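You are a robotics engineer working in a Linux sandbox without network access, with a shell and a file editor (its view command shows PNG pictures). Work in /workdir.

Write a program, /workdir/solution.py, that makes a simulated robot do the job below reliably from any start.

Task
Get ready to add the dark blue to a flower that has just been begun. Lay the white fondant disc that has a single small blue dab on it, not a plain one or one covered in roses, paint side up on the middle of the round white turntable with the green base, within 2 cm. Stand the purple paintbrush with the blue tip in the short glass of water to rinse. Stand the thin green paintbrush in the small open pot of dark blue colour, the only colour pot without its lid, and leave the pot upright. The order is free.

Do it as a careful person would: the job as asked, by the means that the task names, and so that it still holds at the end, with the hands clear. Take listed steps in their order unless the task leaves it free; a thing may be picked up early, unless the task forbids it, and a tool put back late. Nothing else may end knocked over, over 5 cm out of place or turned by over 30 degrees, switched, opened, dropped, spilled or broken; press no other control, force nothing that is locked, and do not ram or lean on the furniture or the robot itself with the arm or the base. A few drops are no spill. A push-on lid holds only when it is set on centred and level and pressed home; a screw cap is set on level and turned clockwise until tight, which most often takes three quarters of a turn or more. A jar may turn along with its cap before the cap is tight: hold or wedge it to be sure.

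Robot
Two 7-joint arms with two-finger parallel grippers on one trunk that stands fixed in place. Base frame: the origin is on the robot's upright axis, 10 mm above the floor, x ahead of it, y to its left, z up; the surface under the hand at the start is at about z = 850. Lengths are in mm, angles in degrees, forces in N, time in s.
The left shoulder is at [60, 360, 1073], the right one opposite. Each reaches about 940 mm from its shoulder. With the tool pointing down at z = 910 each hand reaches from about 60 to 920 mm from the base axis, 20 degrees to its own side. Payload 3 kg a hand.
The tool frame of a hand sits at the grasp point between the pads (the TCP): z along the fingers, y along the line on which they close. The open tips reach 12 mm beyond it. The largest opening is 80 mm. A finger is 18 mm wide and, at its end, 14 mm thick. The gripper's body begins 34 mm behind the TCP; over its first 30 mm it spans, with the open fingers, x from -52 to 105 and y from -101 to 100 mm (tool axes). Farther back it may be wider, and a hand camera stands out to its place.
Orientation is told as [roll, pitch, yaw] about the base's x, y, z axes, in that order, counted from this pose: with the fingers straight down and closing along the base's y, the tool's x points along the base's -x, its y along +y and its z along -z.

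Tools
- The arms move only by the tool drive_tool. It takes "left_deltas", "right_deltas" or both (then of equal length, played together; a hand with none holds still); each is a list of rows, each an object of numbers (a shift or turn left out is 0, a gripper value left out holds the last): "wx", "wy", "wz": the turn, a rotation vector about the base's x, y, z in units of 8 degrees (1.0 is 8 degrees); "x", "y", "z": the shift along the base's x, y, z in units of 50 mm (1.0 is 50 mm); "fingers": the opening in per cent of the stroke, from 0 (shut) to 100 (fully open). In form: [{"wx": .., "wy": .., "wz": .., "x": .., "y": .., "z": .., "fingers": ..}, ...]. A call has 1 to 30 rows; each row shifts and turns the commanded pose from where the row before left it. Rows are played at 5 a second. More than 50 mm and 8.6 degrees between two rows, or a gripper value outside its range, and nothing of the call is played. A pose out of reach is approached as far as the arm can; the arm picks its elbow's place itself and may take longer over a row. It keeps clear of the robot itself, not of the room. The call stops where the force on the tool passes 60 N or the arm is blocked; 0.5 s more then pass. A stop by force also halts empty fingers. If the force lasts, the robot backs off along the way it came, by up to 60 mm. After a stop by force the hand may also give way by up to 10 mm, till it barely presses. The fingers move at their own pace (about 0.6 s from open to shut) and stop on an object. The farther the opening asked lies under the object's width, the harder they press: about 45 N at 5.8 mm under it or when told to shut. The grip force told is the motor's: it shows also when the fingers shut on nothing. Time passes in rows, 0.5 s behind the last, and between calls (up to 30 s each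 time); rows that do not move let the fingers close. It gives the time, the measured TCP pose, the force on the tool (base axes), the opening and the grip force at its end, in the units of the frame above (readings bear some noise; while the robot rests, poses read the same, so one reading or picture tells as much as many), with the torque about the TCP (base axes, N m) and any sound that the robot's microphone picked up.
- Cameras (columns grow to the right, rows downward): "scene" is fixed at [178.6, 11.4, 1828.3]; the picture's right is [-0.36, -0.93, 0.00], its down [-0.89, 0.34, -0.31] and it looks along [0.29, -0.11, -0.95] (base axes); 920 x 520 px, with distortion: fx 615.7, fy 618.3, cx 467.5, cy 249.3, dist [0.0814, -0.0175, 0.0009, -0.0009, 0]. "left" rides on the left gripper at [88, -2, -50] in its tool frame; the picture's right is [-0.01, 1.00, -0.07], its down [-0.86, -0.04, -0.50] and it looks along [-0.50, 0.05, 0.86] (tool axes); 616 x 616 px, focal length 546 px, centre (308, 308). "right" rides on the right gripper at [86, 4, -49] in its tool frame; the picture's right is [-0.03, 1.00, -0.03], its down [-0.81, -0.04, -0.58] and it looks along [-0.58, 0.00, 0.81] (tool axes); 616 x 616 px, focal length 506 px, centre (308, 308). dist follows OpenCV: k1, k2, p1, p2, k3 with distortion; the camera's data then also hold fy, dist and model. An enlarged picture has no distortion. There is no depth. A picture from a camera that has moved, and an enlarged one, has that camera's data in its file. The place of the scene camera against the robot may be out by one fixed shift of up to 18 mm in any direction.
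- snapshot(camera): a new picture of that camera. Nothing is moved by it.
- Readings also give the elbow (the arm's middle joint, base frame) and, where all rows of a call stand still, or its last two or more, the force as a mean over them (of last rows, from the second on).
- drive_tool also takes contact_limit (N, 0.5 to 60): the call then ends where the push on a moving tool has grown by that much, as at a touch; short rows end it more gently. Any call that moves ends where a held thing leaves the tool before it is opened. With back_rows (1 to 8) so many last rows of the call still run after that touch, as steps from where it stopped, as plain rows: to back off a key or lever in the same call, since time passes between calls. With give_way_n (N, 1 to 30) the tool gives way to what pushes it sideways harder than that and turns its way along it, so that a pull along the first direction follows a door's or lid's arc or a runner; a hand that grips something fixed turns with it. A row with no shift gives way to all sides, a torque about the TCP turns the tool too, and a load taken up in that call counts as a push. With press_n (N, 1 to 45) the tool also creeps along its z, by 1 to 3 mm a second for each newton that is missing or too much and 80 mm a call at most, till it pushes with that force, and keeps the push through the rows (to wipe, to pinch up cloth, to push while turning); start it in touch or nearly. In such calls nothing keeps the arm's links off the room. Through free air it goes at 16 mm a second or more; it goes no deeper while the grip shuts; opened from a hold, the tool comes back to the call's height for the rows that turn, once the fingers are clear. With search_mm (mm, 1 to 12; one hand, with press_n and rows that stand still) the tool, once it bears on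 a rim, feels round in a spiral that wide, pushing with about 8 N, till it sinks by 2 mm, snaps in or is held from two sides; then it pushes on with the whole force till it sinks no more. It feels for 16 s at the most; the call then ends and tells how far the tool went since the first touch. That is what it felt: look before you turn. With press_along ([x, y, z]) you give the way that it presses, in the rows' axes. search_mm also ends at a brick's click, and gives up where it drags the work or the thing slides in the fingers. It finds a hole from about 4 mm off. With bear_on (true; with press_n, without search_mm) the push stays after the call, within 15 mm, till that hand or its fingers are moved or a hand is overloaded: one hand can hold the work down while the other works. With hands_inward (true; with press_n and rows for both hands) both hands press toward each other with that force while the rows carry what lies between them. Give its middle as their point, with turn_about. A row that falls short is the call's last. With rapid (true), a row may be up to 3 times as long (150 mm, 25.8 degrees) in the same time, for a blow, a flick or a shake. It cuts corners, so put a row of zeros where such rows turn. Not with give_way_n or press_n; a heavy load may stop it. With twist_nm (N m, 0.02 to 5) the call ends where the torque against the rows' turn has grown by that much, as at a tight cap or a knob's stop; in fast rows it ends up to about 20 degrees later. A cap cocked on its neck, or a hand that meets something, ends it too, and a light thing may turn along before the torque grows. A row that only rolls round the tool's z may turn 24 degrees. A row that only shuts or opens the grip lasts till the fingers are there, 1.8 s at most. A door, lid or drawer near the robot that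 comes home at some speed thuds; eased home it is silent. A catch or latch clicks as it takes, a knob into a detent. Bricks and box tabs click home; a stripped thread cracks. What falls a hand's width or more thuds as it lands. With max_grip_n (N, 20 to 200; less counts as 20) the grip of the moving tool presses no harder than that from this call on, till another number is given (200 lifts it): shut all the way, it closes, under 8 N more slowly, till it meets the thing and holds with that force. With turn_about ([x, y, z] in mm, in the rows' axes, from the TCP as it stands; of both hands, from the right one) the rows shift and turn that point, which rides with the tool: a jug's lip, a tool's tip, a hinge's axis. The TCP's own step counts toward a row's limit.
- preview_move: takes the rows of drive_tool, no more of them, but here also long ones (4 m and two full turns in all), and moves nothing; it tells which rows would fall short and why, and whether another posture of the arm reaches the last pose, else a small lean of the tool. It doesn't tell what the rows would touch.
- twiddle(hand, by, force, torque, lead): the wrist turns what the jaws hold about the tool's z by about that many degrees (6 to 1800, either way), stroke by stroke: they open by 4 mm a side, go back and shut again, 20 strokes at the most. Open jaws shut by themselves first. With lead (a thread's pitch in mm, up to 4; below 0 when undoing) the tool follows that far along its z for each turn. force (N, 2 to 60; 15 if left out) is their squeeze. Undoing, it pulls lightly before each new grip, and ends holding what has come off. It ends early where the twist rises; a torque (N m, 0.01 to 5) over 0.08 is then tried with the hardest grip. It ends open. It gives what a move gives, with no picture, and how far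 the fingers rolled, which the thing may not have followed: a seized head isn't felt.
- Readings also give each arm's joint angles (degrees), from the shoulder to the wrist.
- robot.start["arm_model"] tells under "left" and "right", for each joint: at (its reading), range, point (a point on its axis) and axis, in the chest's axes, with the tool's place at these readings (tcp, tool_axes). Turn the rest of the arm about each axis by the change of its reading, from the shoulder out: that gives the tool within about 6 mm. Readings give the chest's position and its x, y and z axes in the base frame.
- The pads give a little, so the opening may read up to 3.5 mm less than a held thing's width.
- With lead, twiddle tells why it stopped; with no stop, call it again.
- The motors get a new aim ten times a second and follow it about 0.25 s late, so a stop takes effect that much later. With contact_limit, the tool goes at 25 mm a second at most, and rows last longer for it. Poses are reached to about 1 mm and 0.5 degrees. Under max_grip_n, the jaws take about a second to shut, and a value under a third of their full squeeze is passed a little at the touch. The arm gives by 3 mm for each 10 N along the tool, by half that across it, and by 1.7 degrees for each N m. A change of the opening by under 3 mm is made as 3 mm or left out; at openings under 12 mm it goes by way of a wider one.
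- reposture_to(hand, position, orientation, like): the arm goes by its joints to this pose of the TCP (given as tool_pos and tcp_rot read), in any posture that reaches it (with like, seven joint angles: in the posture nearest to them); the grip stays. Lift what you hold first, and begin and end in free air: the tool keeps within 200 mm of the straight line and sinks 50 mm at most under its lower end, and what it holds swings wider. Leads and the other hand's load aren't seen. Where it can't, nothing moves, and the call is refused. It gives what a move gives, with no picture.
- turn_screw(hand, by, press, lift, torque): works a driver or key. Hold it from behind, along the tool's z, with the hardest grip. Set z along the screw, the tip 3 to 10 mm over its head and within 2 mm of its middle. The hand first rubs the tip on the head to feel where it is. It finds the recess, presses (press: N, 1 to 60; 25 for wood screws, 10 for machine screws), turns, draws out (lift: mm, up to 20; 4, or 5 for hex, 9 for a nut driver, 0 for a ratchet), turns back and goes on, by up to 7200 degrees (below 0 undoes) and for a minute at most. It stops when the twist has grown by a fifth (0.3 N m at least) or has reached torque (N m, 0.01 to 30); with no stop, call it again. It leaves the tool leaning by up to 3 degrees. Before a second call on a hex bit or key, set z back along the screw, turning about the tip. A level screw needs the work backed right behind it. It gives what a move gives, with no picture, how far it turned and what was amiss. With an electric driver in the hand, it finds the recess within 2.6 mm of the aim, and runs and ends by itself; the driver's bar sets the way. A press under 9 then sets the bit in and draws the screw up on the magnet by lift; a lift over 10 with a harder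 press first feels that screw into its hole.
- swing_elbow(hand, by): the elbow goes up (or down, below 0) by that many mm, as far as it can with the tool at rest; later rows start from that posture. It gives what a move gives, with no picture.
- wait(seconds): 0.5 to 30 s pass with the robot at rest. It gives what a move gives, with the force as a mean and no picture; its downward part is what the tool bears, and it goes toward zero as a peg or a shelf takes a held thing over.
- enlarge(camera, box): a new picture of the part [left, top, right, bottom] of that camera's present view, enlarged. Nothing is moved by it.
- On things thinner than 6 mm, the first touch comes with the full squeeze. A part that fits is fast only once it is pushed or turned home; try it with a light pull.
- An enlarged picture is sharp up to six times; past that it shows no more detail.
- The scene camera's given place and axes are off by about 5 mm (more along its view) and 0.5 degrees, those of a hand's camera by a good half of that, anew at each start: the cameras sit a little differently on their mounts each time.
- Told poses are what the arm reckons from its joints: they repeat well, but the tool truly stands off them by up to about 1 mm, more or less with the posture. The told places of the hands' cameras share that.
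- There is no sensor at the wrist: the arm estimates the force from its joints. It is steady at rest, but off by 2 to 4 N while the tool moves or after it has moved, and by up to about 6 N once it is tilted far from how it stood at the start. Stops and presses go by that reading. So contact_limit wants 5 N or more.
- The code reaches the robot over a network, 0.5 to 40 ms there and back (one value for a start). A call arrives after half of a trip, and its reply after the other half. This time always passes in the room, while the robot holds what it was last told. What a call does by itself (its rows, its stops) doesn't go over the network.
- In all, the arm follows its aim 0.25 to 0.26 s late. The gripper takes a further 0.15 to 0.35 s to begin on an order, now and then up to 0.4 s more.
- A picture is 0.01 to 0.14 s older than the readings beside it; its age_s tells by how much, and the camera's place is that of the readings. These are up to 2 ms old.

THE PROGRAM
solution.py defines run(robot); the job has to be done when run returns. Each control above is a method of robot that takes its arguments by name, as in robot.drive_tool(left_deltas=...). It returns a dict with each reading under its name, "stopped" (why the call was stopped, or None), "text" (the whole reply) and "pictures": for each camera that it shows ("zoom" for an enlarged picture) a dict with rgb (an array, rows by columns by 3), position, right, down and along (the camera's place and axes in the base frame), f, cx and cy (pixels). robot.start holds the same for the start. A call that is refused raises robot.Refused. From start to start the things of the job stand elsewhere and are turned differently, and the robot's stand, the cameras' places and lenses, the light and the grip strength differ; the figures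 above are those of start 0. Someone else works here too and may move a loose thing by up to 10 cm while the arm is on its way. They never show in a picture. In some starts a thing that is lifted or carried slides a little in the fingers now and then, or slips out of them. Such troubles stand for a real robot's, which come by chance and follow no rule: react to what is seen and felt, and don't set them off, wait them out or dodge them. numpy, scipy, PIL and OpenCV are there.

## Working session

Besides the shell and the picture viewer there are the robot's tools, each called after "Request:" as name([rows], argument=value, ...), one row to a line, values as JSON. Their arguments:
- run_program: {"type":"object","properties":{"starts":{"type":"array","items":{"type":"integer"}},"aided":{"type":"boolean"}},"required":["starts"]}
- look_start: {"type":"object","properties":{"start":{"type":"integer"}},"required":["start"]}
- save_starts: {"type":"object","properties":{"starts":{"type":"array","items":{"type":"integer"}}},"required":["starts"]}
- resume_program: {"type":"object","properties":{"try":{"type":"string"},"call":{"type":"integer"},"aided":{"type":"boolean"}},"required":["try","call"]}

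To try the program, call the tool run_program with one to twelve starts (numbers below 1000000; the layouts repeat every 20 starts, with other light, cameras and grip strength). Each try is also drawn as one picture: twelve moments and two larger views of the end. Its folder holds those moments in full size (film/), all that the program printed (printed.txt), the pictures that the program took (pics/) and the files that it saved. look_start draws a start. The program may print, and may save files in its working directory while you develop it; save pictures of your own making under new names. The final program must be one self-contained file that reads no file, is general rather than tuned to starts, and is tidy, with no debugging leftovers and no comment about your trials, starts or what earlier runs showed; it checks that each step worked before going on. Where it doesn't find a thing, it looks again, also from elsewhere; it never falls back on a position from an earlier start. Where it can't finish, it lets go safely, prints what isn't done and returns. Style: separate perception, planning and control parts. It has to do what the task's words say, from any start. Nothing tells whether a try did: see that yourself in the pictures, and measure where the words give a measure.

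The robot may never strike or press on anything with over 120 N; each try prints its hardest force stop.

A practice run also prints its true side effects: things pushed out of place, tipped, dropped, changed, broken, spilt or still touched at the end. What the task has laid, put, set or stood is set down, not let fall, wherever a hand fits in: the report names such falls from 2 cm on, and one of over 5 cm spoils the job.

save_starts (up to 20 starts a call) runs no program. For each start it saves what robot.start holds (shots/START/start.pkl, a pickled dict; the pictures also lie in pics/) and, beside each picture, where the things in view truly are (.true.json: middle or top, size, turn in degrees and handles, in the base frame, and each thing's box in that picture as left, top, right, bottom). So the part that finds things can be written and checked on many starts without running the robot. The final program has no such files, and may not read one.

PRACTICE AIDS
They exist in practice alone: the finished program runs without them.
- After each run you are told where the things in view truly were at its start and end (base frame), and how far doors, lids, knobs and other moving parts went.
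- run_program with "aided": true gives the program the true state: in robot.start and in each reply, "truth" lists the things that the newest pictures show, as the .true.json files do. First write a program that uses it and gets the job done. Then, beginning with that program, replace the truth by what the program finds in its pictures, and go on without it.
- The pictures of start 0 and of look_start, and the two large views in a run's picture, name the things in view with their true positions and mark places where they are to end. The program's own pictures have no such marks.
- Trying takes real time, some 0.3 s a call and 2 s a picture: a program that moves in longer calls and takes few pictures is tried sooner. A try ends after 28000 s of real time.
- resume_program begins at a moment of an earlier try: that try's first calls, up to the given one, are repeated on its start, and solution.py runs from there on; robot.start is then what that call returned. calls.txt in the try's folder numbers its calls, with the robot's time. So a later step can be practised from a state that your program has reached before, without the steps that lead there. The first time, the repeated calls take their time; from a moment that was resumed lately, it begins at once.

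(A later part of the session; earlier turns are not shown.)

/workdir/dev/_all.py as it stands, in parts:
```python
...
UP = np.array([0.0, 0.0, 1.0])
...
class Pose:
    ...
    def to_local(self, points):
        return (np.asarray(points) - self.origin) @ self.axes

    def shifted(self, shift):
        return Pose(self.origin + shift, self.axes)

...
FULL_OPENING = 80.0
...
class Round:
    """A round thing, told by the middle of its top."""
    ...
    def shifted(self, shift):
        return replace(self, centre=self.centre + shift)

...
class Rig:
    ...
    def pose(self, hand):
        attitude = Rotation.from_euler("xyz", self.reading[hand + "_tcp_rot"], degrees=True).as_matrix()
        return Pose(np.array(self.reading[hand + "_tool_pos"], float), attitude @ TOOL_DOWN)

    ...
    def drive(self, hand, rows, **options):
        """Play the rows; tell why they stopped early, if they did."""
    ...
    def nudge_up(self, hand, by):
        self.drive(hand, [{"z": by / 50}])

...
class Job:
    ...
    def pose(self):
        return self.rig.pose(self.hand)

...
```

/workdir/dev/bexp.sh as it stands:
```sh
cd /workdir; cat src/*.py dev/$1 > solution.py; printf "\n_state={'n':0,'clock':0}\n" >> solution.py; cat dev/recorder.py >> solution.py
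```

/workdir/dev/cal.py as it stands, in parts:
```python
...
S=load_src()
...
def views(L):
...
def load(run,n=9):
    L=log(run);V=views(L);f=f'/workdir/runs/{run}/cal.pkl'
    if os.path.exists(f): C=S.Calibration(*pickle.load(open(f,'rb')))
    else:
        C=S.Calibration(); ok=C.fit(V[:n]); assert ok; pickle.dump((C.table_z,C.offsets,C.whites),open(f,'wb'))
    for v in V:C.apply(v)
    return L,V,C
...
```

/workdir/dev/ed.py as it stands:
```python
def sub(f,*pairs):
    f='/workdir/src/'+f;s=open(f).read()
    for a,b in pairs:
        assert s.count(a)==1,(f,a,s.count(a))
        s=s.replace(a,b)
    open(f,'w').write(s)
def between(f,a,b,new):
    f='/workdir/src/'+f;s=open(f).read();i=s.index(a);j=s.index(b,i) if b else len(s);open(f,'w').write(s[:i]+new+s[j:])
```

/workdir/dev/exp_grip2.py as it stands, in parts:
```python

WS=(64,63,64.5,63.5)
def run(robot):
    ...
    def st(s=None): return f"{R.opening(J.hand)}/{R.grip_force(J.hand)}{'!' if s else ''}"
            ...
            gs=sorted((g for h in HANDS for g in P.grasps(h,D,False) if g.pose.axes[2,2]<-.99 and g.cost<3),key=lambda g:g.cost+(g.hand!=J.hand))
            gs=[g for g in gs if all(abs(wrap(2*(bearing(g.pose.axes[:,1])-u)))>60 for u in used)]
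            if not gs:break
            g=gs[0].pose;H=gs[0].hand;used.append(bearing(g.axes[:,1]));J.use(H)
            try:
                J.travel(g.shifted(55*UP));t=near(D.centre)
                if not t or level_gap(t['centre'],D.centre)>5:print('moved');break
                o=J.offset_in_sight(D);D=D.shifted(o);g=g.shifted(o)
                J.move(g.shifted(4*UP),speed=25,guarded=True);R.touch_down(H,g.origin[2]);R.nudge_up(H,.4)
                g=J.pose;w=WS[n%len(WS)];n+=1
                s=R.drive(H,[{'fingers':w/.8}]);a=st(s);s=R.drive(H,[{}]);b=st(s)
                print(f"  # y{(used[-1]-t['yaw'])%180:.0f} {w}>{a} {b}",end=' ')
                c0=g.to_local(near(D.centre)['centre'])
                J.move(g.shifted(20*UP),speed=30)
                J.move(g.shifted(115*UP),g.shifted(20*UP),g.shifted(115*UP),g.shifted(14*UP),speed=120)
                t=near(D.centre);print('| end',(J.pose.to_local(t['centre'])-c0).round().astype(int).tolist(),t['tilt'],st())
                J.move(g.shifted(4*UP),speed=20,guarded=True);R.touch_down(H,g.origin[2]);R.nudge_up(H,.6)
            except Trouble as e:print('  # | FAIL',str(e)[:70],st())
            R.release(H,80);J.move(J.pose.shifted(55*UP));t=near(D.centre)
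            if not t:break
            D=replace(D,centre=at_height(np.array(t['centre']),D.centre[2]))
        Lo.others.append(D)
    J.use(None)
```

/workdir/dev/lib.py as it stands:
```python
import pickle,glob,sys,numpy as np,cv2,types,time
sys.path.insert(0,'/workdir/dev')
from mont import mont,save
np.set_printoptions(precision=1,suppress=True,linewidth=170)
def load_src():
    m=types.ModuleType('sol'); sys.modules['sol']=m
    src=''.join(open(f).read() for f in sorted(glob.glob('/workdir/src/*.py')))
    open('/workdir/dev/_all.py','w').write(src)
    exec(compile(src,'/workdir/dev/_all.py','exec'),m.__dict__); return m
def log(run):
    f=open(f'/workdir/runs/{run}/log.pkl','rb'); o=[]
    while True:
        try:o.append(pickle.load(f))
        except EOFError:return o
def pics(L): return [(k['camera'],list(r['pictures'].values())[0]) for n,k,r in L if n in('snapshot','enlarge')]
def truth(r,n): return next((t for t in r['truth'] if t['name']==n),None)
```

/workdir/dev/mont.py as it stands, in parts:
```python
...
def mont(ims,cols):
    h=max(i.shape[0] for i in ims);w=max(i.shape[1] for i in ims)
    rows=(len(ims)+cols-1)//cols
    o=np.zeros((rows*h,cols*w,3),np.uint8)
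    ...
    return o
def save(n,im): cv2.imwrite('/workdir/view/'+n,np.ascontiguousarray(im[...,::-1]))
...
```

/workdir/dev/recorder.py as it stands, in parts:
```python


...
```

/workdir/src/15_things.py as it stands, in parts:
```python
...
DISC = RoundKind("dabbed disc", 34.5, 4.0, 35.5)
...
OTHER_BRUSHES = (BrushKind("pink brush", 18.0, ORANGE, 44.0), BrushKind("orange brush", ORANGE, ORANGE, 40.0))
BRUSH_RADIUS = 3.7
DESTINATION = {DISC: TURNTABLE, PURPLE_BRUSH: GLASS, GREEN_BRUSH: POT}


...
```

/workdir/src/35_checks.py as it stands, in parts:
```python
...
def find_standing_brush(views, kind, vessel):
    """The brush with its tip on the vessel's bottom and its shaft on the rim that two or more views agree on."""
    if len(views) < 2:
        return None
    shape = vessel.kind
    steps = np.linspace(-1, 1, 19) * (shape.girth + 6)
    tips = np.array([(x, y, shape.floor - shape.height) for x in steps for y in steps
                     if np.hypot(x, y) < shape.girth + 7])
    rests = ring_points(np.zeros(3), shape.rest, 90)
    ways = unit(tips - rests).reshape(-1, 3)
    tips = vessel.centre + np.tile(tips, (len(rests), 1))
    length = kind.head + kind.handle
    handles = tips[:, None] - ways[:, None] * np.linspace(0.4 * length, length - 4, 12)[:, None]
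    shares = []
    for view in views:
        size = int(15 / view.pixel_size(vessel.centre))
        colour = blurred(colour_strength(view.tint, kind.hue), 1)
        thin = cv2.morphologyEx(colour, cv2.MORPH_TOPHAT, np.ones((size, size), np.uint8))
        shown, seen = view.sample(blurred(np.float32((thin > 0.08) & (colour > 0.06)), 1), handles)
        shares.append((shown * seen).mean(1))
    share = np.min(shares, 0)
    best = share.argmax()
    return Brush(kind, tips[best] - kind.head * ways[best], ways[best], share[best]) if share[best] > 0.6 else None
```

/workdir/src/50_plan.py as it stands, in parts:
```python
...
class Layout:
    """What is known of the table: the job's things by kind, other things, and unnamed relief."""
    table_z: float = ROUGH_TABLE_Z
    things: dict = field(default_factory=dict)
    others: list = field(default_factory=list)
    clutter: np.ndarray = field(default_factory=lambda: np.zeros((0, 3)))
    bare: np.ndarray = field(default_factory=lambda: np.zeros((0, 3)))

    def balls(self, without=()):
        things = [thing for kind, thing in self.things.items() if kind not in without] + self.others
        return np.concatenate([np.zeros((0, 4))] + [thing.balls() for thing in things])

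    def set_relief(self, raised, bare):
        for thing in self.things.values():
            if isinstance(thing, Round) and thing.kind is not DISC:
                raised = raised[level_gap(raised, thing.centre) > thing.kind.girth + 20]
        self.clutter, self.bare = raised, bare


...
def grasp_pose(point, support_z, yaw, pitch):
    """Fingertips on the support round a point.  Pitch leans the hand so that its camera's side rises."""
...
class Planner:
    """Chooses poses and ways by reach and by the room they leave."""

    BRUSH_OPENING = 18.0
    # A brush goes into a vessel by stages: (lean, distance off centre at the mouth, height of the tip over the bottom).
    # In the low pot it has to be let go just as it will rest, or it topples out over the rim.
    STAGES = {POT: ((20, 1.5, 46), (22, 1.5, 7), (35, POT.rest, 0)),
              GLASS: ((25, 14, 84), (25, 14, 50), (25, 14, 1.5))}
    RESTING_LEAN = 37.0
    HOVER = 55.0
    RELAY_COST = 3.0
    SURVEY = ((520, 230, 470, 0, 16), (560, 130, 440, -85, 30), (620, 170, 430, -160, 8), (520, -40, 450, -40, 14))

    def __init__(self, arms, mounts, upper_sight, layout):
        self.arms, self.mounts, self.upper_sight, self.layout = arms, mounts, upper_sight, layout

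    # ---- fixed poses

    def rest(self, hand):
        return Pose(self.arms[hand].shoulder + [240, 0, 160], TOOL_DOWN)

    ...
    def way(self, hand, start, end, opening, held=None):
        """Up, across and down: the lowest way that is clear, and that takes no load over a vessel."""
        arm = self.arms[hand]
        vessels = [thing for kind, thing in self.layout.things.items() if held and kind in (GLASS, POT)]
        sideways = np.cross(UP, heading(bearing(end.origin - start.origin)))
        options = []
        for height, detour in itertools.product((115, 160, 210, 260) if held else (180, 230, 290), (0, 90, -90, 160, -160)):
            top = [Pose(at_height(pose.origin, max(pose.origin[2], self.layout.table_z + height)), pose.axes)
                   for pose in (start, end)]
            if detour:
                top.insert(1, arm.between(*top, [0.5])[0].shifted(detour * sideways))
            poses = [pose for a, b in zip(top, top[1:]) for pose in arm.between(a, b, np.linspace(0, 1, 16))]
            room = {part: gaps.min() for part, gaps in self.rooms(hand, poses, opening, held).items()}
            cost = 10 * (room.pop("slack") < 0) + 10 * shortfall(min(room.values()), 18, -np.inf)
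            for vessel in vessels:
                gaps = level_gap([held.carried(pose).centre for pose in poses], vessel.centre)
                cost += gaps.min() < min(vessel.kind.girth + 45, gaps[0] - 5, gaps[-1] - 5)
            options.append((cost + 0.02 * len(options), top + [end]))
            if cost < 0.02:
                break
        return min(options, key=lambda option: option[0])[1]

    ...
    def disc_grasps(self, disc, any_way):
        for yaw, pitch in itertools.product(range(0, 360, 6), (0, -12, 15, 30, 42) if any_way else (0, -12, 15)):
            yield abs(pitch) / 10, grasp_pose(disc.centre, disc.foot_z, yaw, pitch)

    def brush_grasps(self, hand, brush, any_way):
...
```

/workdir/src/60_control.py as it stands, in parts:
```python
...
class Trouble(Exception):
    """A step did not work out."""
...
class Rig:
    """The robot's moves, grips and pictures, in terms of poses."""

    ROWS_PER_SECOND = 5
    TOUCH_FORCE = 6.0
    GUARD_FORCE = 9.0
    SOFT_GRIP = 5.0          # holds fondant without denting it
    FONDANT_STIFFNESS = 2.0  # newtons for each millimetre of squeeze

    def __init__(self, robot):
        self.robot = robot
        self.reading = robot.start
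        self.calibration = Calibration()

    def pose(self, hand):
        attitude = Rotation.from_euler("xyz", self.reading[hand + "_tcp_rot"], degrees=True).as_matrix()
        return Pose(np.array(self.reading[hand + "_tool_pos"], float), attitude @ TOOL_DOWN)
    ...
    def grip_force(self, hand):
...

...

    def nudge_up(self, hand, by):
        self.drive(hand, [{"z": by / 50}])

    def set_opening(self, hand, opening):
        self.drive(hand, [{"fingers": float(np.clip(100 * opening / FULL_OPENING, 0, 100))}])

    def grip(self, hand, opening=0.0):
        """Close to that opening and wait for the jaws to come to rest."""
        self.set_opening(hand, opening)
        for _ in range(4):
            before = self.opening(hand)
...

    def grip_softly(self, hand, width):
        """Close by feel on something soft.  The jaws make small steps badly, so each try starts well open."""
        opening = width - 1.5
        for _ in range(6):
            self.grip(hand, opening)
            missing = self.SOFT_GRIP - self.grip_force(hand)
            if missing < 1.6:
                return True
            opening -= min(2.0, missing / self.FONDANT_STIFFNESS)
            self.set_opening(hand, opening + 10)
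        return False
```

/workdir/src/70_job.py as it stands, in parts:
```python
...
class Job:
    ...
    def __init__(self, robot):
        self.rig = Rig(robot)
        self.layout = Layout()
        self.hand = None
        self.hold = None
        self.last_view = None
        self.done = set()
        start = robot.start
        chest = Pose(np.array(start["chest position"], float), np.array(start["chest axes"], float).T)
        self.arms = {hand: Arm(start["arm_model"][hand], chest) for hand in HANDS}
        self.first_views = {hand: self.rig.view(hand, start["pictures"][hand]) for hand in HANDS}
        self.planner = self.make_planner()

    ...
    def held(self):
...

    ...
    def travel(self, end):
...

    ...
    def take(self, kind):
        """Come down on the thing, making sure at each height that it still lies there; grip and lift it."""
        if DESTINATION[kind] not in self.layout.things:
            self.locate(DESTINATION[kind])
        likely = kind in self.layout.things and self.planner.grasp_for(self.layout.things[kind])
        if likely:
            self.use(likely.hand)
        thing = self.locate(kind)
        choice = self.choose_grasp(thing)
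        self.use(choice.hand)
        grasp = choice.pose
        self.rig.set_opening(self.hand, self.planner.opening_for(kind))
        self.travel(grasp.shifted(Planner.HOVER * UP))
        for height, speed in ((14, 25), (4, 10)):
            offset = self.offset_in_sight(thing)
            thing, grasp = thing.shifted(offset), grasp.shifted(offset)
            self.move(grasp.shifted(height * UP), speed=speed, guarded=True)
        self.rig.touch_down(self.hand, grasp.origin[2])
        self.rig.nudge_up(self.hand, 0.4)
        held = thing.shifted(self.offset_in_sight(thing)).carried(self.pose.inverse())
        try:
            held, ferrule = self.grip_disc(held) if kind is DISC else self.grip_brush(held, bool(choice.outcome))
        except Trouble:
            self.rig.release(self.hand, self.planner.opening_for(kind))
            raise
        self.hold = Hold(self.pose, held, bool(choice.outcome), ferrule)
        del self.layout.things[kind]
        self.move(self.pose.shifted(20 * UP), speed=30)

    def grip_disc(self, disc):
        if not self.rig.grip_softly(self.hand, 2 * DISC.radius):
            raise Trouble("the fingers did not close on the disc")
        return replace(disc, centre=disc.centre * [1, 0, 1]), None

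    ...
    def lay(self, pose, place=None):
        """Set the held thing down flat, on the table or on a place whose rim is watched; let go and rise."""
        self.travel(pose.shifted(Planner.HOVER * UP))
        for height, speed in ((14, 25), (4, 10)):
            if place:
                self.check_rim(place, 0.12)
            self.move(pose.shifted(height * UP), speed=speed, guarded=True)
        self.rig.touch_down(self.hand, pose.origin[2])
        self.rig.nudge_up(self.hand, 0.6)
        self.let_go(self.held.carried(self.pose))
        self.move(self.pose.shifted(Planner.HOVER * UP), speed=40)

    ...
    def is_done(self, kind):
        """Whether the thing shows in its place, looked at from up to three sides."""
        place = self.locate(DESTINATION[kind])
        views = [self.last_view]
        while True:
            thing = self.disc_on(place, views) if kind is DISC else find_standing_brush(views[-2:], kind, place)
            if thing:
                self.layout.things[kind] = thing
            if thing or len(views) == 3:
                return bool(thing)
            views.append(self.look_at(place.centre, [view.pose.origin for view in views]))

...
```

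```bash
cd /workdir/runs && cut -c5-400 020_*/out.txt 021_*/out.txt
```

```text
67: 68.4/1@1.5  68.1/0@1.5  
65: 64.2/6!@2.0  64.2/5!@1.7  64.2/5!@1.8  64.2/5!@2.0  64.5/5!@1.8  64.2/5!@2.0  64.5/6@1.5  
64.5: 64.2/8@1.5,63.9/6!@0.4  63.9/6!@1.9  64.2/6!@2.1  64.2/5@1.5  64.2/5@1.6  64.2/5@1.6  64.5/6@1.5,64.2/5!@0.6  
64: 64.2/5@1.8  64.2/6!@2.0  64.2/6!@2.2  64.2/5!@2.0  64.2/6!@2.0  63.9/7!@2.2  64.2/6!@2.2  
67: 67.3/0@1.5  67.1/0@1.5  
65: 65.3/7@1.7,62.1/29!@0.5  65.3/9@1.5,62.1/28!@0.5  62.1/29!@2.0,65.7/4@1.5  62.1/29!@2.1,65.7/4@1.6  62.1/28!@2.1,65.7/4@1.6  65.7/4@1.7  65.7/4@1.7  
64.5: 65.0/8@1.3,62.0/30!@0.6  65.3/5@1.5  65.3/5@1.5  62.1/30!@1.9  65.3/5@1.5  65.3/5@1.5  65.3/6@1.7  
64: 64.7/8@1.5  65.1/6@1.3  64.7/8@1.9  65.3/6@1.5  64.7/8@1.7  65.1/6@1.3  64.7/8@2.1  
```

```bash
cd /workdir
python3 - <<'E'
s=open('/workdir/dev/exp_grip2.py').read()
s=s.replace("WS=(64,63,64.5,63.5)","WS=(64,)").replace("R.nudge_up(H,.4)","R.nudge_up(H,-.8)")
s=s.replace("s=R.drive(H,[{'fingers':w/.8}]);a=st(s)","t0=R.reading['clock'];s=R.drive(H,[{'fingers':w/.8}],max_grip_n=20);a=st(s)+f\"@{R.reading['clock']-t0:.1f}\"")
s=s.replace("g.shifted(115*UP),g.shifted(20*UP),g.shifted(115*UP)","g.shifted(80*UP),g.shifted(20*UP),g.shifted(80*UP)").replace("{w}>{a}","{a}")
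s=s.replace("print('| end',(J.pose.to_local(t['centre'])-c0).round().astype(int).tolist(),t['tilt'],st())","print('|',round((J.pose.to_local(t['centre'])-c0)[2]),t['tilt'])").replace("str(e)[:70]","str(e)[:20]")
open('/workdir/dev/exp_grip2.py','w').write(s)
E
sh dev/bexp.sh exp_grip2.py
```

```text
(no output)
```

Request:
run_program(starts=[5,0,19,14,21], aided=true)

```text
start 5: the program ran to its end; ended at 68 s after 29 calls; force stops 0; side effects: topper is still touched; picture: runs/022_start5/film.png
truly, at the start (base frame, mm): part-painted topper middle [590.0, 62.0, 864.0], turned 27.0 degrees; turntable top top [530.0, -270.0, 912.0], turned -91.0 degrees; purple paintbrush middle [723.0, -71.0, 866.0], turned -57.0 degrees; water glass middle [555.0, -141.0, 902.0], turned -53.0 degrees; green liner brush middle [535.0, 256.0, 866.0], turned -91.0 degrees; gel colour pot middle [382.0, 248.0, 880.0], turned 131.0 degrees; turntable plate middle [530.0, -270.0, 907.0], turned to -0.0 degrees (shut 0.0, open 360.0); icing turntable middle [530.0, -270.0, 881.0], turned -91.0 degrees; orange wash brush middle [696.0, -373.0, 866.0], turned 178.0 degrees; gold dust pan middle [786.0, -215.0, 869.0], turned -69.0 degrees; pink dusting brush middle [701.0, -419.0, 866.0], turned 174.0 degrees; fondant lump middle [690.0, 369.0, 873.0]
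truly, at the end (base frame, mm): part-painted topper middle [554.0, 102.0, 864.0], turned 29.0 degrees; turntable top top [530.0, -270.0, 912.0], turned -91.0 degrees; purple paintbrush middle [723.0, -71.0, 866.0], turned -57.0 degrees; water glass middle [555.0, -141.0, 902.0], turned -53.0 degrees; gel colour pot middle [382.0, 248.0, 880.0], turned 131.0 degrees; plain topper middle [748.0, -28.0, 864.0], turned -127.0 degrees; paint palette middle [790.0, 122.0, 869.0], turned -35.0 degrees; fondant lump middle [690.0, 369.0, 873.0]; gel colour pot middle [901.0, -35.0, 880.0], turned -94.0 degrees; pink lid middle [901.0, -35.0, 896.0], turned -94.0 degrees; gel colour pot middle [922.0, 23.0, 880.0], turned -77.0 degrees; white lid middle [922.0, 23.0, 896.0], turned -77.0 degrees; icing turntable middle [530.0, -270.0, 881.0], turned -91.0 degrees; turntable plate middle [530.0, -270.0, 907.0], turned to -0.0 degrees (shut 0.0, open 360.0); gold dust pan middle [786.0, -215.0, 869.0], turned -69.0 degrees; blue lid middle [944.0, 101.0, 867.0], turned -133.0 degrees
truly, parts that move: turntable plate turns from 0 (shut) to 360 (open) degrees: -0 at the start, -0 to -0 on the way, -0 at the end
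  File "solution.py", line 1817, in run
    try: _run(_Recorder(robot))
         ~~~~^^^^^^^^^^^^^^^^^^
  File "solution.py", line 1787, in run
    c0=g.to_local(near(D.centre)['centre'])
                  ~~~~~~~~~~~~~~^^^^^^^^^^
TypeError: 'NoneType' object is not subscriptable

start 0: the program ran to its end; ended at 180 s after 80 calls; force stops 0; side effects: none; picture: runs/022_start0/film.png
truly, at the start (base frame, mm): part-painted topper middle [546.0, 40.0, 853.0], turned 44.0 degrees; turntable top top [472.0, -321.0, 900.0], turned -90.0 degrees; purple paintbrush middle [664.0, -121.0, 854.0], turned -57.0 degrees; water glass middle [481.0, -58.0, 890.0], turned -179.0 degrees; green liner brush middle [474.0, 205.0, 854.0], turned -90.0 degrees; gel colour pot middle [404.0, -39.0, 868.0], turned 111.0 degrees; turntable plate middle [472.0, -321.0, 895.0], turned to -0.0 degrees (shut 0.0, open 360.0); icing turntable middle [472.0, -321.0, 869.0], turned -90.0 degrees; paint palette middle [724.0, 86.0, 858.0], turned -69.0 degrees; fondant lump middle [628.0, 318.0, 861.0]; orange wash brush middle [638.0, -424.0, 854.0], turned 179.0 degrees; cocktail stick middle [751.0, 287.0, 855.0], turned -23.0 degrees; cocktail stick middle [763.0, 282.0, 855.0], turned -23.0 degrees; cocktail stick middle [774.0, 277.0, 855.0], turned -24.0 degrees; stick dish middle [769.0, 280.0, 855.0], turned -113.0 degrees; cocktail stick middle [787.0, 272.0, 855.0], turned -22.0 degrees
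truly, at the end (base frame, mm): part-painted topper middle [592.0, -26.0, 853.0], turned 44.0 degrees; turntable top top [472.0, -321.0, 900.0], turned -90.0 degrees; purple paintbrush middle [664.0, -121.0, 854.0], turned -57.0 degrees; water glass middle [481.0, -58.0, 890.0], turned -179.0 degrees; green liner brush middle [474.0, 205.0, 854.0], turned -90.0 degrees; gel colour pot middle [404.0, -39.0, 868.0], turned 111.0 degrees; turntable plate middle [472.0, -321.0, 895.0], turned to -0.0 degrees (shut 0.0, open 360.0); icing turntable middle [472.0, -321.0, 869.0], turned -90.0 degrees
truly, parts that move: turntable plate turns from 0 (shut) to 360 (open) degrees: -0 at the start, -0 to -0 on the way, -0 at the end
moved

start 19: the program ran to its end; ended at 225 s after 105 calls; force stops 0; side effects: topper was dropped, not set down; picture: runs/022_start19/film.png
truly, at the start (base frame, mm): part-painted topper middle [568.0, -171.0, 854.0], turned 113.0 degrees; turntable top top [494.0, -333.0, 901.0], turned -93.0 degrees; purple paintbrush middle [696.0, -143.0, 855.0], turned -60.0 degrees; water glass middle [685.0, -386.0, 891.0], turned -80.0 degrees; green liner brush middle [524.0, 192.0, 855.0], turned -93.0 degrees; gel colour pot middle [562.0, 6.0, 869.0], turned 158.0 degrees; turntable plate middle [494.0, -333.0, 896.0], turned to -0.0 degrees (shut 0.0, open 360.0)
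truly, at the end (base frame, mm): part-painted topper middle [555.0, -172.0, 854.0], turned 115.0 degrees; turntable top top [494.0, -333.0, 901.0], turned -93.0 degrees; purple paintbrush middle [696.0, -143.0, 855.0], turned -60.0 degrees; water glass middle [685.0, -386.0, 891.0], turned -80.0 degrees; green liner brush middle [524.0, 192.0, 855.0], turned -93.0 degrees; gel colour pot middle [562.0, 6.0, 869.0], turned 158.0 degrees; turntable plate middle [494.0, -333.0, 896.0], turned to -0.0 degrees (shut 0.0, open 360.0); icing turntable middle [494.0, -333.0, 870.0], turned -93.0 degrees
truly, parts that move: turntable plate turns from 0 (shut) to 360 (open) degrees: -0 at the start, -0 to -0 on the way, -0 at the end

start 14: the program ran to its end; ended at 323 s after 149 calls; force stops 0; side effects: none; picture: runs/022_start14/film.png
truly, at the start (base frame, mm): part-painted topper middle [582.0, 38.0, 859.0], turned -112.0 degrees; turntable top top [497.0, -310.0, 907.0], turned -92.0 degrees; purple paintbrush middle [696.0, -116.0, 861.0], turned -59.0 degrees; water glass middle [571.0, -116.0, 897.0], turned 25.0 degrees; green liner brush middle [519.0, 216.0, 861.0], turned -92.0 degrees; gel colour pot middle [410.0, -182.0, 875.0], turned 68.0 degrees; turntable plate middle [497.0, -310.0, 901.0], turned to 0.0 degrees (shut 0.0, open 360.0); fondant lump middle [677.0, 324.0, 868.0]; orange wash brush middle [659.0, -418.0, 861.0], turned 177.0 degrees; paint palette middle [786.0, 94.0, 864.0], turned -93.0 degrees; cocktail stick middle [793.0, 274.0, 862.0], turned -60.0 degrees; cocktail stick middle [786.0, 287.0, 862.0], turned -61.0 degrees; cocktail stick middle [800.0, 261.0, 862.0], turned -62.0 degrees;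 pink dusting brush middle [663.0, -464.0, 861.0], turned 173.0 degrees; cocktail stick middle [808.0, 247.0, 862.0], turned -60.0 degrees; stick dish middle [797.0, 268.0, 861.0], turned -151.0 degrees
truly, at the end (base frame, mm): part-painted topper middle [581.0, 39.0, 859.0], turned -113.0 degrees; turntable top top [497.0, -310.0, 907.0], turned -92.0 degrees; purple paintbrush middle [696.0, -116.0, 861.0], turned -59.0 degrees; water glass middle [571.0, -116.0, 897.0], turned 25.0 degrees; green liner brush middle [519.0, 216.0, 861.0], turned -92.0 degrees; gel colour pot middle [410.0, -182.0, 875.0], turned 68.0 degrees; turntable plate middle [497.0, -310.0, 901.0], turned to 0.0 degrees (shut 0.0, open 360.0); icing turntable middle [497.0, -310.0, 876.0], turned -92.0 degrees
truly, parts that move: turntable plate turns from 0 (shut) to 360 (open) degrees: 0 at the start, 0 to 0 on the way, 0 at the end

start 21: the program ran to its end; ended at 245 s after 117 calls; force stops 0; side effects: none; picture: runs/022_start21/film.png
truly, at the start (base frame, mm): part-painted topper middle [529.0, 24.0, 854.0], turned 60.0 degrees; turntable top top [450.0, -329.0, 902.0], turned -91.0 degrees; purple paintbrush middle [643.0, -129.0, 856.0], turned -57.0 degrees; water glass middle [393.0, -102.0, 892.0], turned 155.0 degrees; green liner brush middle [456.0, 197.0, 856.0], turned -91.0 degrees; gel colour pot middle [374.0, 17.0, 870.0], turned 155.0 degrees; turntable plate middle [450.0, -329.0, 896.0], turned to 0.0 degrees (shut 0.0, open 360.0); icing turntable middle [450.0, -329.0, 871.0], turned -91.0 degrees; fondant lump middle [611.0, 310.0, 863.0]; orange wash brush middle [615.0, -432.0, 856.0], turned 178.0 degrees; paint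 palette middle [712.0, 80.0, 859.0], turned -120.0 degrees; cocktail stick middle [720.0, 262.0, 857.0], turned 10.0 degrees; cocktail stick middle [733.0, 265.0, 857.0], turned 11.0 degrees; stick dish middle [739.0, 266.0, 856.0], turned -80.0 degrees; cocktail stick middle [745.0, 267.0, 857.0], turned 10.0 degrees; pink dusting brush middle [621.0, -478.0, 856.0], turned 174.0 degrees
truly, at the end (base frame, mm): part-painted topper middle [529.0, 23.0, 854.0], turned 63.0 degrees; turntable top top [450.0, -329.0, 902.0], turned -91.0 degrees; purple paintbrush middle [643.0, -129.0, 856.0], turned -57.0 degrees; water glass middle [393.0, -102.0, 892.0], turned 155.0 degrees; green liner brush middle [456.0, 197.0, 856.0], turned -91.0 degrees; gel colour pot middle [374.0, 17.0, 870.0], turned 155.0 degrees; turntable plate middle [450.0, -329.0, 896.0], turned to 0.0 degrees (shut 0.0, open 360.0); icing turntable middle [450.0, -329.0, 871.0], turned -91.0 degrees
truly, parts that move: turntable plate turns from 0 (shut) to 360 (open) degrees: 0 at the start, 0 to 0 on the way, 0 at the end
```

```bash
cd /workdir/runs && for r in 022_*; do echo == $r; cut -c5-90 $r/out.txt | head -12; done
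```

```text
== 022_start0
y88 65.4/10.2@1.9 65.4/10.1 | 0 0
y142 65.2/10.4@1.5 65.2/10.0 | 1 0
d
y77 65.0/3.6@1.5 65.0/4.0 | 0 0
y114 64.3/3.9@1.5 64.3/3.4 | 1 0
== 022_start14
y52 65.5/4.5@1.4 65.1/4.2 | 0 0
y88 65.5/9.8@1.4 65.9/7.0 | 0 0
y130 65.9/8.9@1.3 65.5/8.4 | 0 0
y167 65.1/6.4@1.6 65.1/6.5 | 0 0
y17 65.1/4.3@1.3 65.1/3.6 | 0 0
y86 64.8/3.8@1.4 64.8/3.3 | 0 0
y45 65.5/6.9@2.2 65.5/7.1 | 1 0
y123 64.8/2.7@1.3 64.8/2.9 | 0 0
y15 65.5/8.9@1.4 65.5/9.0 | 0 0
== 022_start19
y175 65.0/4.4@1.4 65.0/4.9 | 0 0
y49 64.5/11.5@1.3 61.8/27.1! | 14 0
y85 65.0/5.4@1.3 65.0/4.9   # | FAIL stopped in row 6 (le 63.7/0.3
y63 65.0/4.4@1.3 65.0/5.2 | 1 0
y93 64.6/2.9@1.5 64.6/3.2 | 1 0
y129 63.8/4.3!@1.7 63.7/3.6 | 0 0
== 022_start21
y30 64.4/9.3@2.2 64.4/8.8 | 0 0
y60 65.1/9.7@1.9 65.1/9.3 | 0 0
y120 65.9/16.0@1.7 65.5/17.7 | 1 0
y153 65.5/14.5@2.0 65.5/14.2 | 0 0
y13 65.5/17.4@1.9 65.5/17.3   # | FAIL stopped in row 9 (ri 63.3/0.0
y44 65.9/14.6@1.7 65.5/14.8 | 0 0
y80 64.4/9.5@1.7 64.4/9.9 | 0 0
== 022_start5
y63 65.1/0.1@1.7 65.1/0.1 Traceback (most recent call last):
le "solution.py", line 1817, in run
try: _run(_Recorder(robot))
     ~~~~^^^^^^^^^^^^^^^^^^
le "solution.py", line 1787, in run
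c0=g.to_local(near(D.centre)['centre'])
              ~~~~~~~~~~~~~~^^^^^^^^^^
Error: 'NoneType' object is not subscriptable
```

```bash
cd /workdir/dev
python3 - <<'E'
from ed import *
sub('60_control.py',
("""    SOFT_GRIP = 5.0          # holds fondant without denting it
    FONDANT_STIFFNESS = 2.0  # newtons for each millimetre of squeeze
""",""),
("""    def nudge_up(self, hand, by):
        self.drive(hand, [{"z": by / 50}])

    def set_opening(self, hand, opening):
        self.drive(hand, [{"fingers": float(np.clip(100 * opening / FULL_OPENING, 0, 100))}])

    def grip(self, hand, opening=0.0):
        \"\"\"Close to that opening and wait for the jaws to come to rest.\"\"\"
        self.set_opening(hand, opening)
""","""    def nudge(self, hand, up):
        self.drive(hand, [{"z": up / 50}])

    def set_opening(self, hand, opening, **options):
        self.drive(hand, [{"fingers": float(np.clip(100 * opening / FULL_OPENING, 0, 100))}], **options)

    def grip(self, hand, opening=0.0, gently=False):
        \"\"\"Close to that opening and wait for the jaws to come to rest.\"\"\"
        self.set_opening(hand, opening, max_grip_n=20 if gently else 200)
"""))
between('60_control.py','\n    def grip_softly',None,'\n')
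sub('70_job.py',
("""        self.rig.nudge_up(self.hand, 0.4)
""","""        self.rig.nudge(self.hand, up=-0.8 if kind is DISC else 0.4)
"""),
("self.rig.nudge_up(self.hand, 0.6)","self.rig.nudge(self.hand, up=0.6)"),
("""        if not self.rig.grip_softly(self.hand, 2 * DISC.radius):
            raise Trouble("the fingers did not close on the disc")
""","""        \"\"\"Squeeze no farther than fondant springs back; a second try is made across the first, not harder.\"\"\"
        self.rig.grip(self.hand, 2 * DISC.radius - FONDANT_GIVE, gently=True)
        if self.rig.grip_force(self.hand) < 2:
            self.layout.failed_pinches.append(self.pose.axes[:, 1])
            raise Trouble("the fingers did not close on the disc")
"""),
("""            self.hold = None
            raise Trouble(f"the {lying.kind.name} has left the fingers")
""","""            if lying.kind is DISC:
                self.layout.failed_pinches.append(self.pose.axes[:, 1])
            self.hold = None
            raise Trouble(f"the {lying.kind.name} has left the fingers")
"""),
("""        self.travel(pose.shifted(Planner.HOVER * UP))
        for height, speed in ((14, 25), (4, 10)):
            if place:""","""        self.travel(pose.shifted(Planner.SKIM * UP))
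        for height, speed in ((14, 25), (4, 10)):
            if place:"""))
sub('15_things.py',("BRUSH_RADIUS = 3.7\n","BRUSH_RADIUS = 3.7\nFONDANT_GIVE = 5.0\n"))
sub('50_plan.py',
("""    bare: np.ndarray = field(default_factory=lambda: np.zeros((0, 3)))
""","""    bare: np.ndarray = field(default_factory=lambda: np.zeros((0, 3)))
    failed_pinches: list = field(default_factory=list)   # the lines along which the fingers did not hold the disc
"""),
("    HOVER = 55.0\n","    HOVER = 55.0\n    SKIM = 25.0\n"),
("itertools.product((115, 160, 210, 260) if held else (180, 230, 290), (0, 90, -90, 160, -160)):",
 "itertools.product(heights, (0, 90, -90, 160, -160)):"),
("""        options = []
        for height, detour""","""        heights = (85 if held.kind is DISC else 115, 125, 160, 210, 260) if held else (180, 230, 290)
        options = []
        for height, detour"""),
("""            yield abs(pitch) / 10, grasp_pose(disc.centre, disc.foot_z, yaw, pitch)
""","""            pose = grasp_pose(disc.centre, disc.foot_z, yaw, pitch)
            repeats = sum((line @ pose.axes[:, 1]) ** 8 for line in self.layout.failed_pinches)
            yield abs(pitch) / 10 + 1.5 * repeats, pose
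"""))
E
tail -15 ../src/60_control.py; grep -n "green\|nowhere" ../runs/014_start21/out.txt | cut -c1-170 | head -40; cat tracer.py
```

```text
        """Close to that opening and wait for the jaws to come to rest."""
        self.set_opening(hand, opening, max_grip_n=20 if gently else 200)
        for _ in range(4):
            before = self.opening(hand)
            self.drive(hand, [{}])
            if abs(self.opening(hand) - before) < 0.35:
                return

    def release(self, hand, opening):
        for _ in range(3):
            self.set_opening(hand, opening)
            if self.opening(hand) > opening - 3:
                return
        raise Trouble(f"the {hand} fingers do not open")

43:  #86 156.9 locate(green brush) -> green brush[456.8, 196.8, 855.1] way[0.01, 1.0, 0.0] s1.33
44:  #86 156.9 choose_grasp(green brush[45) -> Choice(0.40,left,P[456.6, 182.1, 866.3] tilt30 yaw-91,True)
45:  #89 163.8 offset_in_sight(green brush[45) -> [0.2, -0.0, -0.0]
46:  #91 166.6 offset_in_sight(green brush[45) -> [-0.3, 0.0, -0.0]
47:  #95 171.8 offset_in_sight(green brush[45) -> [0.2, -0.0, -0.0]
48:  #98 173.7 trace_in_hand(green brush[6.) -> Trace(-0.25,27.25)
49:  #98 173.7 grip_brush(green brush[6.) -> [green brush[6.3, 0.0, 17.8] way[0.86, -0.0, 0.51] s1.33,27.2]
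51:  #102 179.2 trace_in_hand(green brush[6.) -> Trace(0.25,27.25)
53:  #105 187.2 trace_in_hand(green brush[6.) -> Trace(1.0,27.5)
56:  #108 189.1 trace_in_hand(green brush[7.) -> Trace(0.25,27.25)
59:  #111 192.4 trace_in_hand(green brush[7.) -> Trace(0.0,None)
62:  #114 195.8 let_go(green brush[35) -> None
64:  #117 201.3 standing(green brush) -> None
65:  #119 205.8 standing(green brush) -> green brush[356.6, 33.1, 912.0] way[0.56, -0.3, -0.77] s0.72
66:  #119 205.8 is_done(green brush) -> True
74:  #128 221.4 standing(green brush) -> None
75:  #130 226.2 standing(green brush) -> None
76:  #132 232.3 standing(green brush) -> None
77:  #132 232.3 is_done(green brush) -> False
78:  #199 361.0 locate RAISED the green brush is nowhere to be seen
79:green brush: the green brush is nowhere to be seen
82:Not done: green brush to open colour pot


def _short(x):
    if isinstance(x, Choice): return f'Choice({x.cost:.2f},{x.hand},{_short(x.pose)},{bool(x.outcome)})'
    if isinstance(x, Pose):
        l, y = lean_and_yaw(x.axes); return f'P{x.origin.round(1).tolist()} tilt{np.linalg.norm(l):.0f} yaw{y:.0f}'
    if isinstance(x, Round): return f'{x.kind.name}{x.centre.round(1).tolist()} s{x.score:.2f}'
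    if isinstance(x, Brush): return f'{x.kind.name}{x.centre.round(1).tolist()} way{x.way.round(2).tolist()} s{x.score:.2f}'
    if isinstance(x, (RoundKind, BrushKind)): return x.name
    if isinstance(x, Trace): return f'Trace({x.slide},{x.ferrule})'
    if isinstance(x, Hold): return f'Hold({_short(x.thing)} tip{getattr(x.thing,"tip",x.thing.centre).round(1).tolist()})'
    if isinstance(x, (np.ndarray, float)): return str(np.round(x, 1).tolist())
    if isinstance(x, (list, tuple)): return '[' + ','.join(_short(i) for i in x) + ']'
    return str(x) if x is None or isinstance(x, (str, int, bool, np.bool_)) else ''
_state = {'n': 0, 'clock': 0}
def _traced(name, f):
    def g(*a, **k):
        try: r = f(*a, **k)
        except Trouble as e:
            print(f"  #{_state['n']} {_state['clock']} {name} RAISED {str(e)[:150]}"); raise
        print(f"  #{_state['n']} {_state['clock']} {name}({' '.join(_short(i) for i in a[1:2])[:14]}) -> {_short(r)}"); return r
    return g
for _n in 'locate choose_grasp offset_in_sight grip_disc grip_brush trace_in_hand choose_delivery check_rim is_done set_aside let_go survey'.split():
    if hasattr(Job, _n): setattr(Job, _n, _traced(_n, getattr(Job, _n)))
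find_standing_brush = _traced('standing', find_standing_brush)
_fr = fit_ring
def fit_ring(view, kind, centre, reach=3.0, least_seen=0.55):
    r = _fr(view, kind, centre, reach, least_seen)
    if least_seen < 0.5: print(f"  #{_state['n']}   ring {kind.name} {r and ((r.centre - centre)[:2].round(1).tolist(), round(float(r.score), 2))}")
    return r
```

```bash
cd /workdir/dev; sed -n 63,76p ../runs/014_start21/out.txt | cut -c1-150; python3 - <<'E'
from cal import *
L,V,C=load('014_start21')
vs=[v for v in V if v.call in (117,119,128,130,132)]
save('a.png',mont([cv2.resize(np.clip(v.rgb,0,255).astype(np.uint8),(460,460)) for v in vs],3))
E
```

```text
  #117 201.3 locate(open colour po) -> open colour pot[375.5, 15.2, 887.4] s1.33
  #117 201.3 standing(green brush) -> None
  #119 205.8 standing(green brush) -> green brush[356.6, 33.1, 912.0] way[0.56, -0.3, -0.77] s0.72
  #119 205.8 is_done(green brush) -> True
  #122 212.1 locate(turntable) -> turntable[450.3, -329.0, 901.4] s1.34
  #122 212.1 is_done(dabbed disc) -> True
  #124 214.6 locate(water glass) -> water glass[392.4, -102.2, 931.4] s1.34
  #124 214.6 standing(purple brush) -> None
  #126 219.1 standing(purple brush) -> purple brush[410.7, -108.7, 919.7] way[-0.55, 0.21, -0.81] s1.00
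  #126 219.1 is_done(purple brush) -> True
  #128 221.4 locate(open colour po) -> open colour pot[375.6, 15.9, 887.4] s1.34
  #128 221.4 standing(green brush) -> None
  #130 226.2 standing(green brush) -> None
  #132 232.3 standing(green brush) -> None
```

View /workdir/view/a.png

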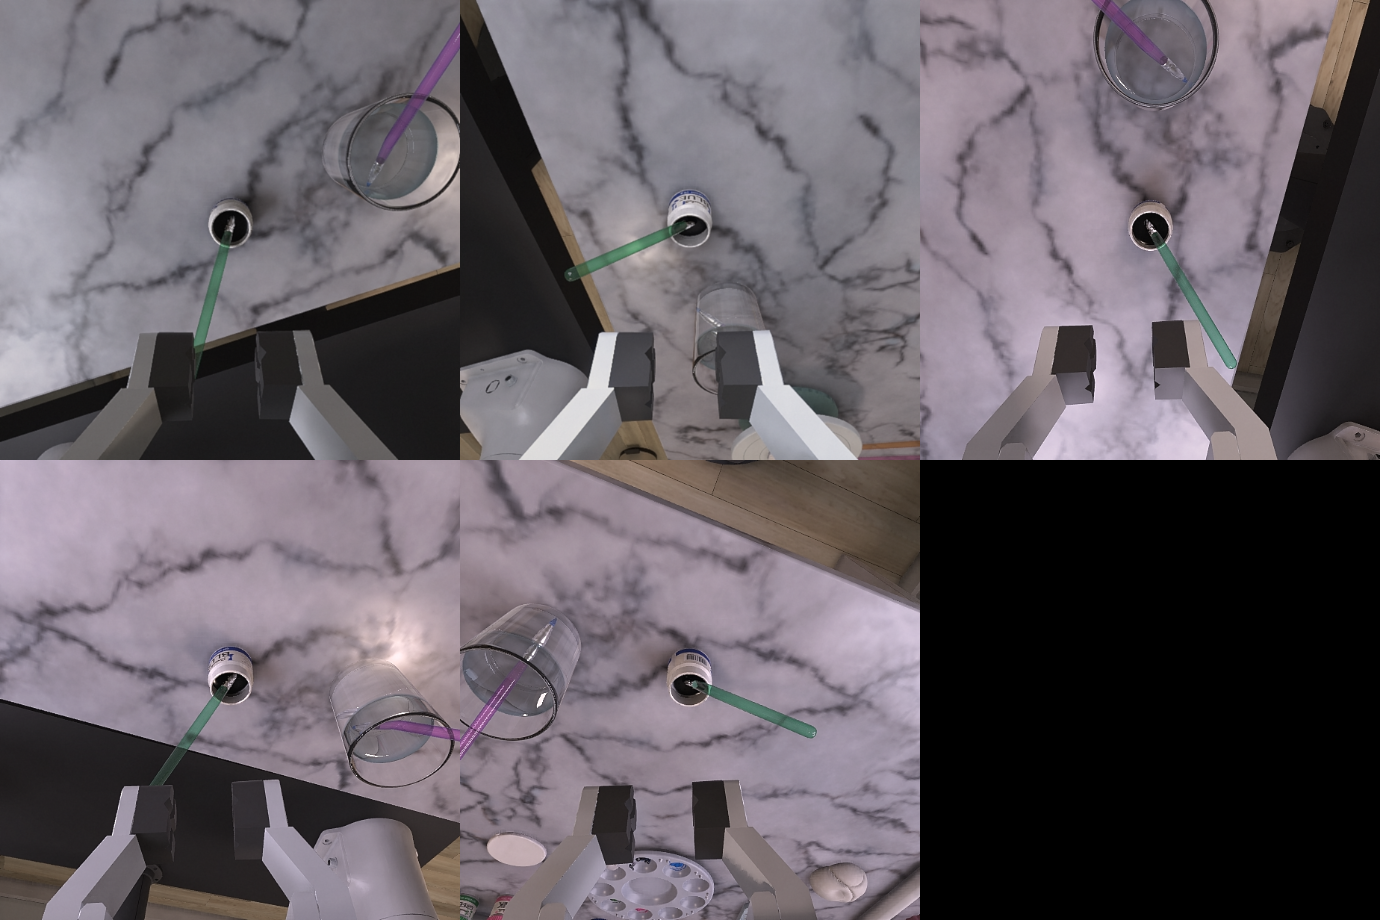

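```bash
cd /workdir/dev && python3 - <<'E'
from ed import *
sub('35_checks.py',("""        shares.append((shown * seen).mean(1))
    share = np.min(shares, 0)
""","""        shares.append((shown * seen).sum(1) / np.maximum(seen.sum(1), 8))
    share = np.sort(shares, 0)[-2]
"""))
sub('70_job.py',("find_standing_brush(views[-2:], kind, place)","find_standing_brush(views, kind, place)"))
E
awk '/#8[3-9] |#9[0-9] |#1[0-2][0-9] /' ../runs/014_start19/out.txt | cut -c1-140 | head -30; python3 - <<'E'
from cal import *
L,V,C=load('014_start21')
g=lambda *c:[v for v in V if v.call in c]
pot=S.Round(S.POT,np.array([375.6,15.9,887.4]))
for c in ((117,119),(128,130),(130,132),(128,130,132)):
    b=S.find_standing_brush(g(*c),S.GREEN_BRUSH,pot);print(c,b and (b.centre,b.way*100,b.score), S.find_standing_brush(g(*c),S.PURPLE_BRUSH,pot))
print(truth(g(132)[0].reply,'green liner brush'))
L,V,C=load('014_start19')
vs=[v for v in V if 84<v.call<122][:8];print([v.call for v in vs])
save('a.png',mont([cv2.resize(np.clip(v.rgb,0,255).astype(np.uint8),(380,380)) for v in vs],4))
E
```

```text
  #85 142.5 locate(turntable) -> turntable[494.7, -333.4, 901.5] s1.36
  #90 154.1 is_done(dabbed disc) -> False
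  #92 157.7 locate(dabbed disc) -> dabbed disc[506.6, -320.9, 905.5] s1.14
  #92 157.7 choose_grasp(dabbed disc[50) -> Choice(0.05,right,P[506.6, -320.9, 913.5] tilt0 yaw132,True)
  #95   ring dabbed disc ([-0.2, 0.8], 0.59)
  #95 161.9 offset_in_sight RAISED the dabbed disc is not under the hand
  #97 164.4 locate(turntable) -> turntable[495.8, -333.1, 901.5] s1.36
  #101 173.7 is_done(dabbed disc) -> False
  #103 175.9 locate(dabbed disc) -> dabbed disc[506.4, -321.0, 905.5] s1.10
  #103 175.9 choose_grasp(dabbed disc[50) -> Choice(0.05,right,P[506.4, -321.0, 913.5] tilt0 yaw132,True)
  #107   ring dabbed disc ([-0.1, 1.4], 0.58)
  #107 185.3 offset_in_sight RAISED the dabbed disc is not under the hand
  #109 187.8 locate(turntable) -> turntable[495.8, -333.1, 901.5] s1.36
  #113 197.0 is_done(dabbed disc) -> False
  #115 199.4 locate(dabbed disc) -> dabbed disc[506.4, -321.0, 905.5] s1.09
  #115 199.4 choose_grasp(dabbed disc[50) -> Choice(0.05,right,P[506.4, -321.0, 913.5] tilt0 yaw132,True)
  #119   ring dabbed disc ([-0.1, 0.8], 0.61)
  #119 208.7 offset_in_sight(dabbed disc[50) -> [-0.1, 0.8, 0.0]
  #121   ring dabbed disc ([0.7, -0.7], 0.61)
  #121 211.5 offset_in_sight(dabbed disc[50) -> [0.7, -0.7, 0.0]
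  #125   ring dabbed disc ([0.4, -0.7], 0.78)
  #125 216.8 offset_in_sight(dabbed disc[50) -> [0.4, -0.7, 0.0]
(117, 119) (array([352.4,  31. , 915.5]), array([ 44.4, -37.3, -81.4]), np.float64(0.9999163150787354)) None
(128, 130) (array([355. ,  34.6, 916.2]), array([ 44.5, -35. , -82.4]), np.float64(0.875)) None
(130, 132) (array([355. ,  34.6, 916.2]), array([ 44.5, -35. , -82.4]), np.float64(0.875)) None
(128, 130, 132) (array([354.2,  33.9, 916.1]), array([ 45.5, -34.1, -82.2]), np.float64(0.9999998410542806)) None
{'name': 'green liner brush', 'centre': [355.0, 33.0, 916.0], 'size': [8.0, 8.0, 152.0], 'yaw': -43.0, 'tilt': 146, 'foot_top_z': [851.0, 981.0]}
[85, 87, 90, 92, 95, 97, 99, 101]
```

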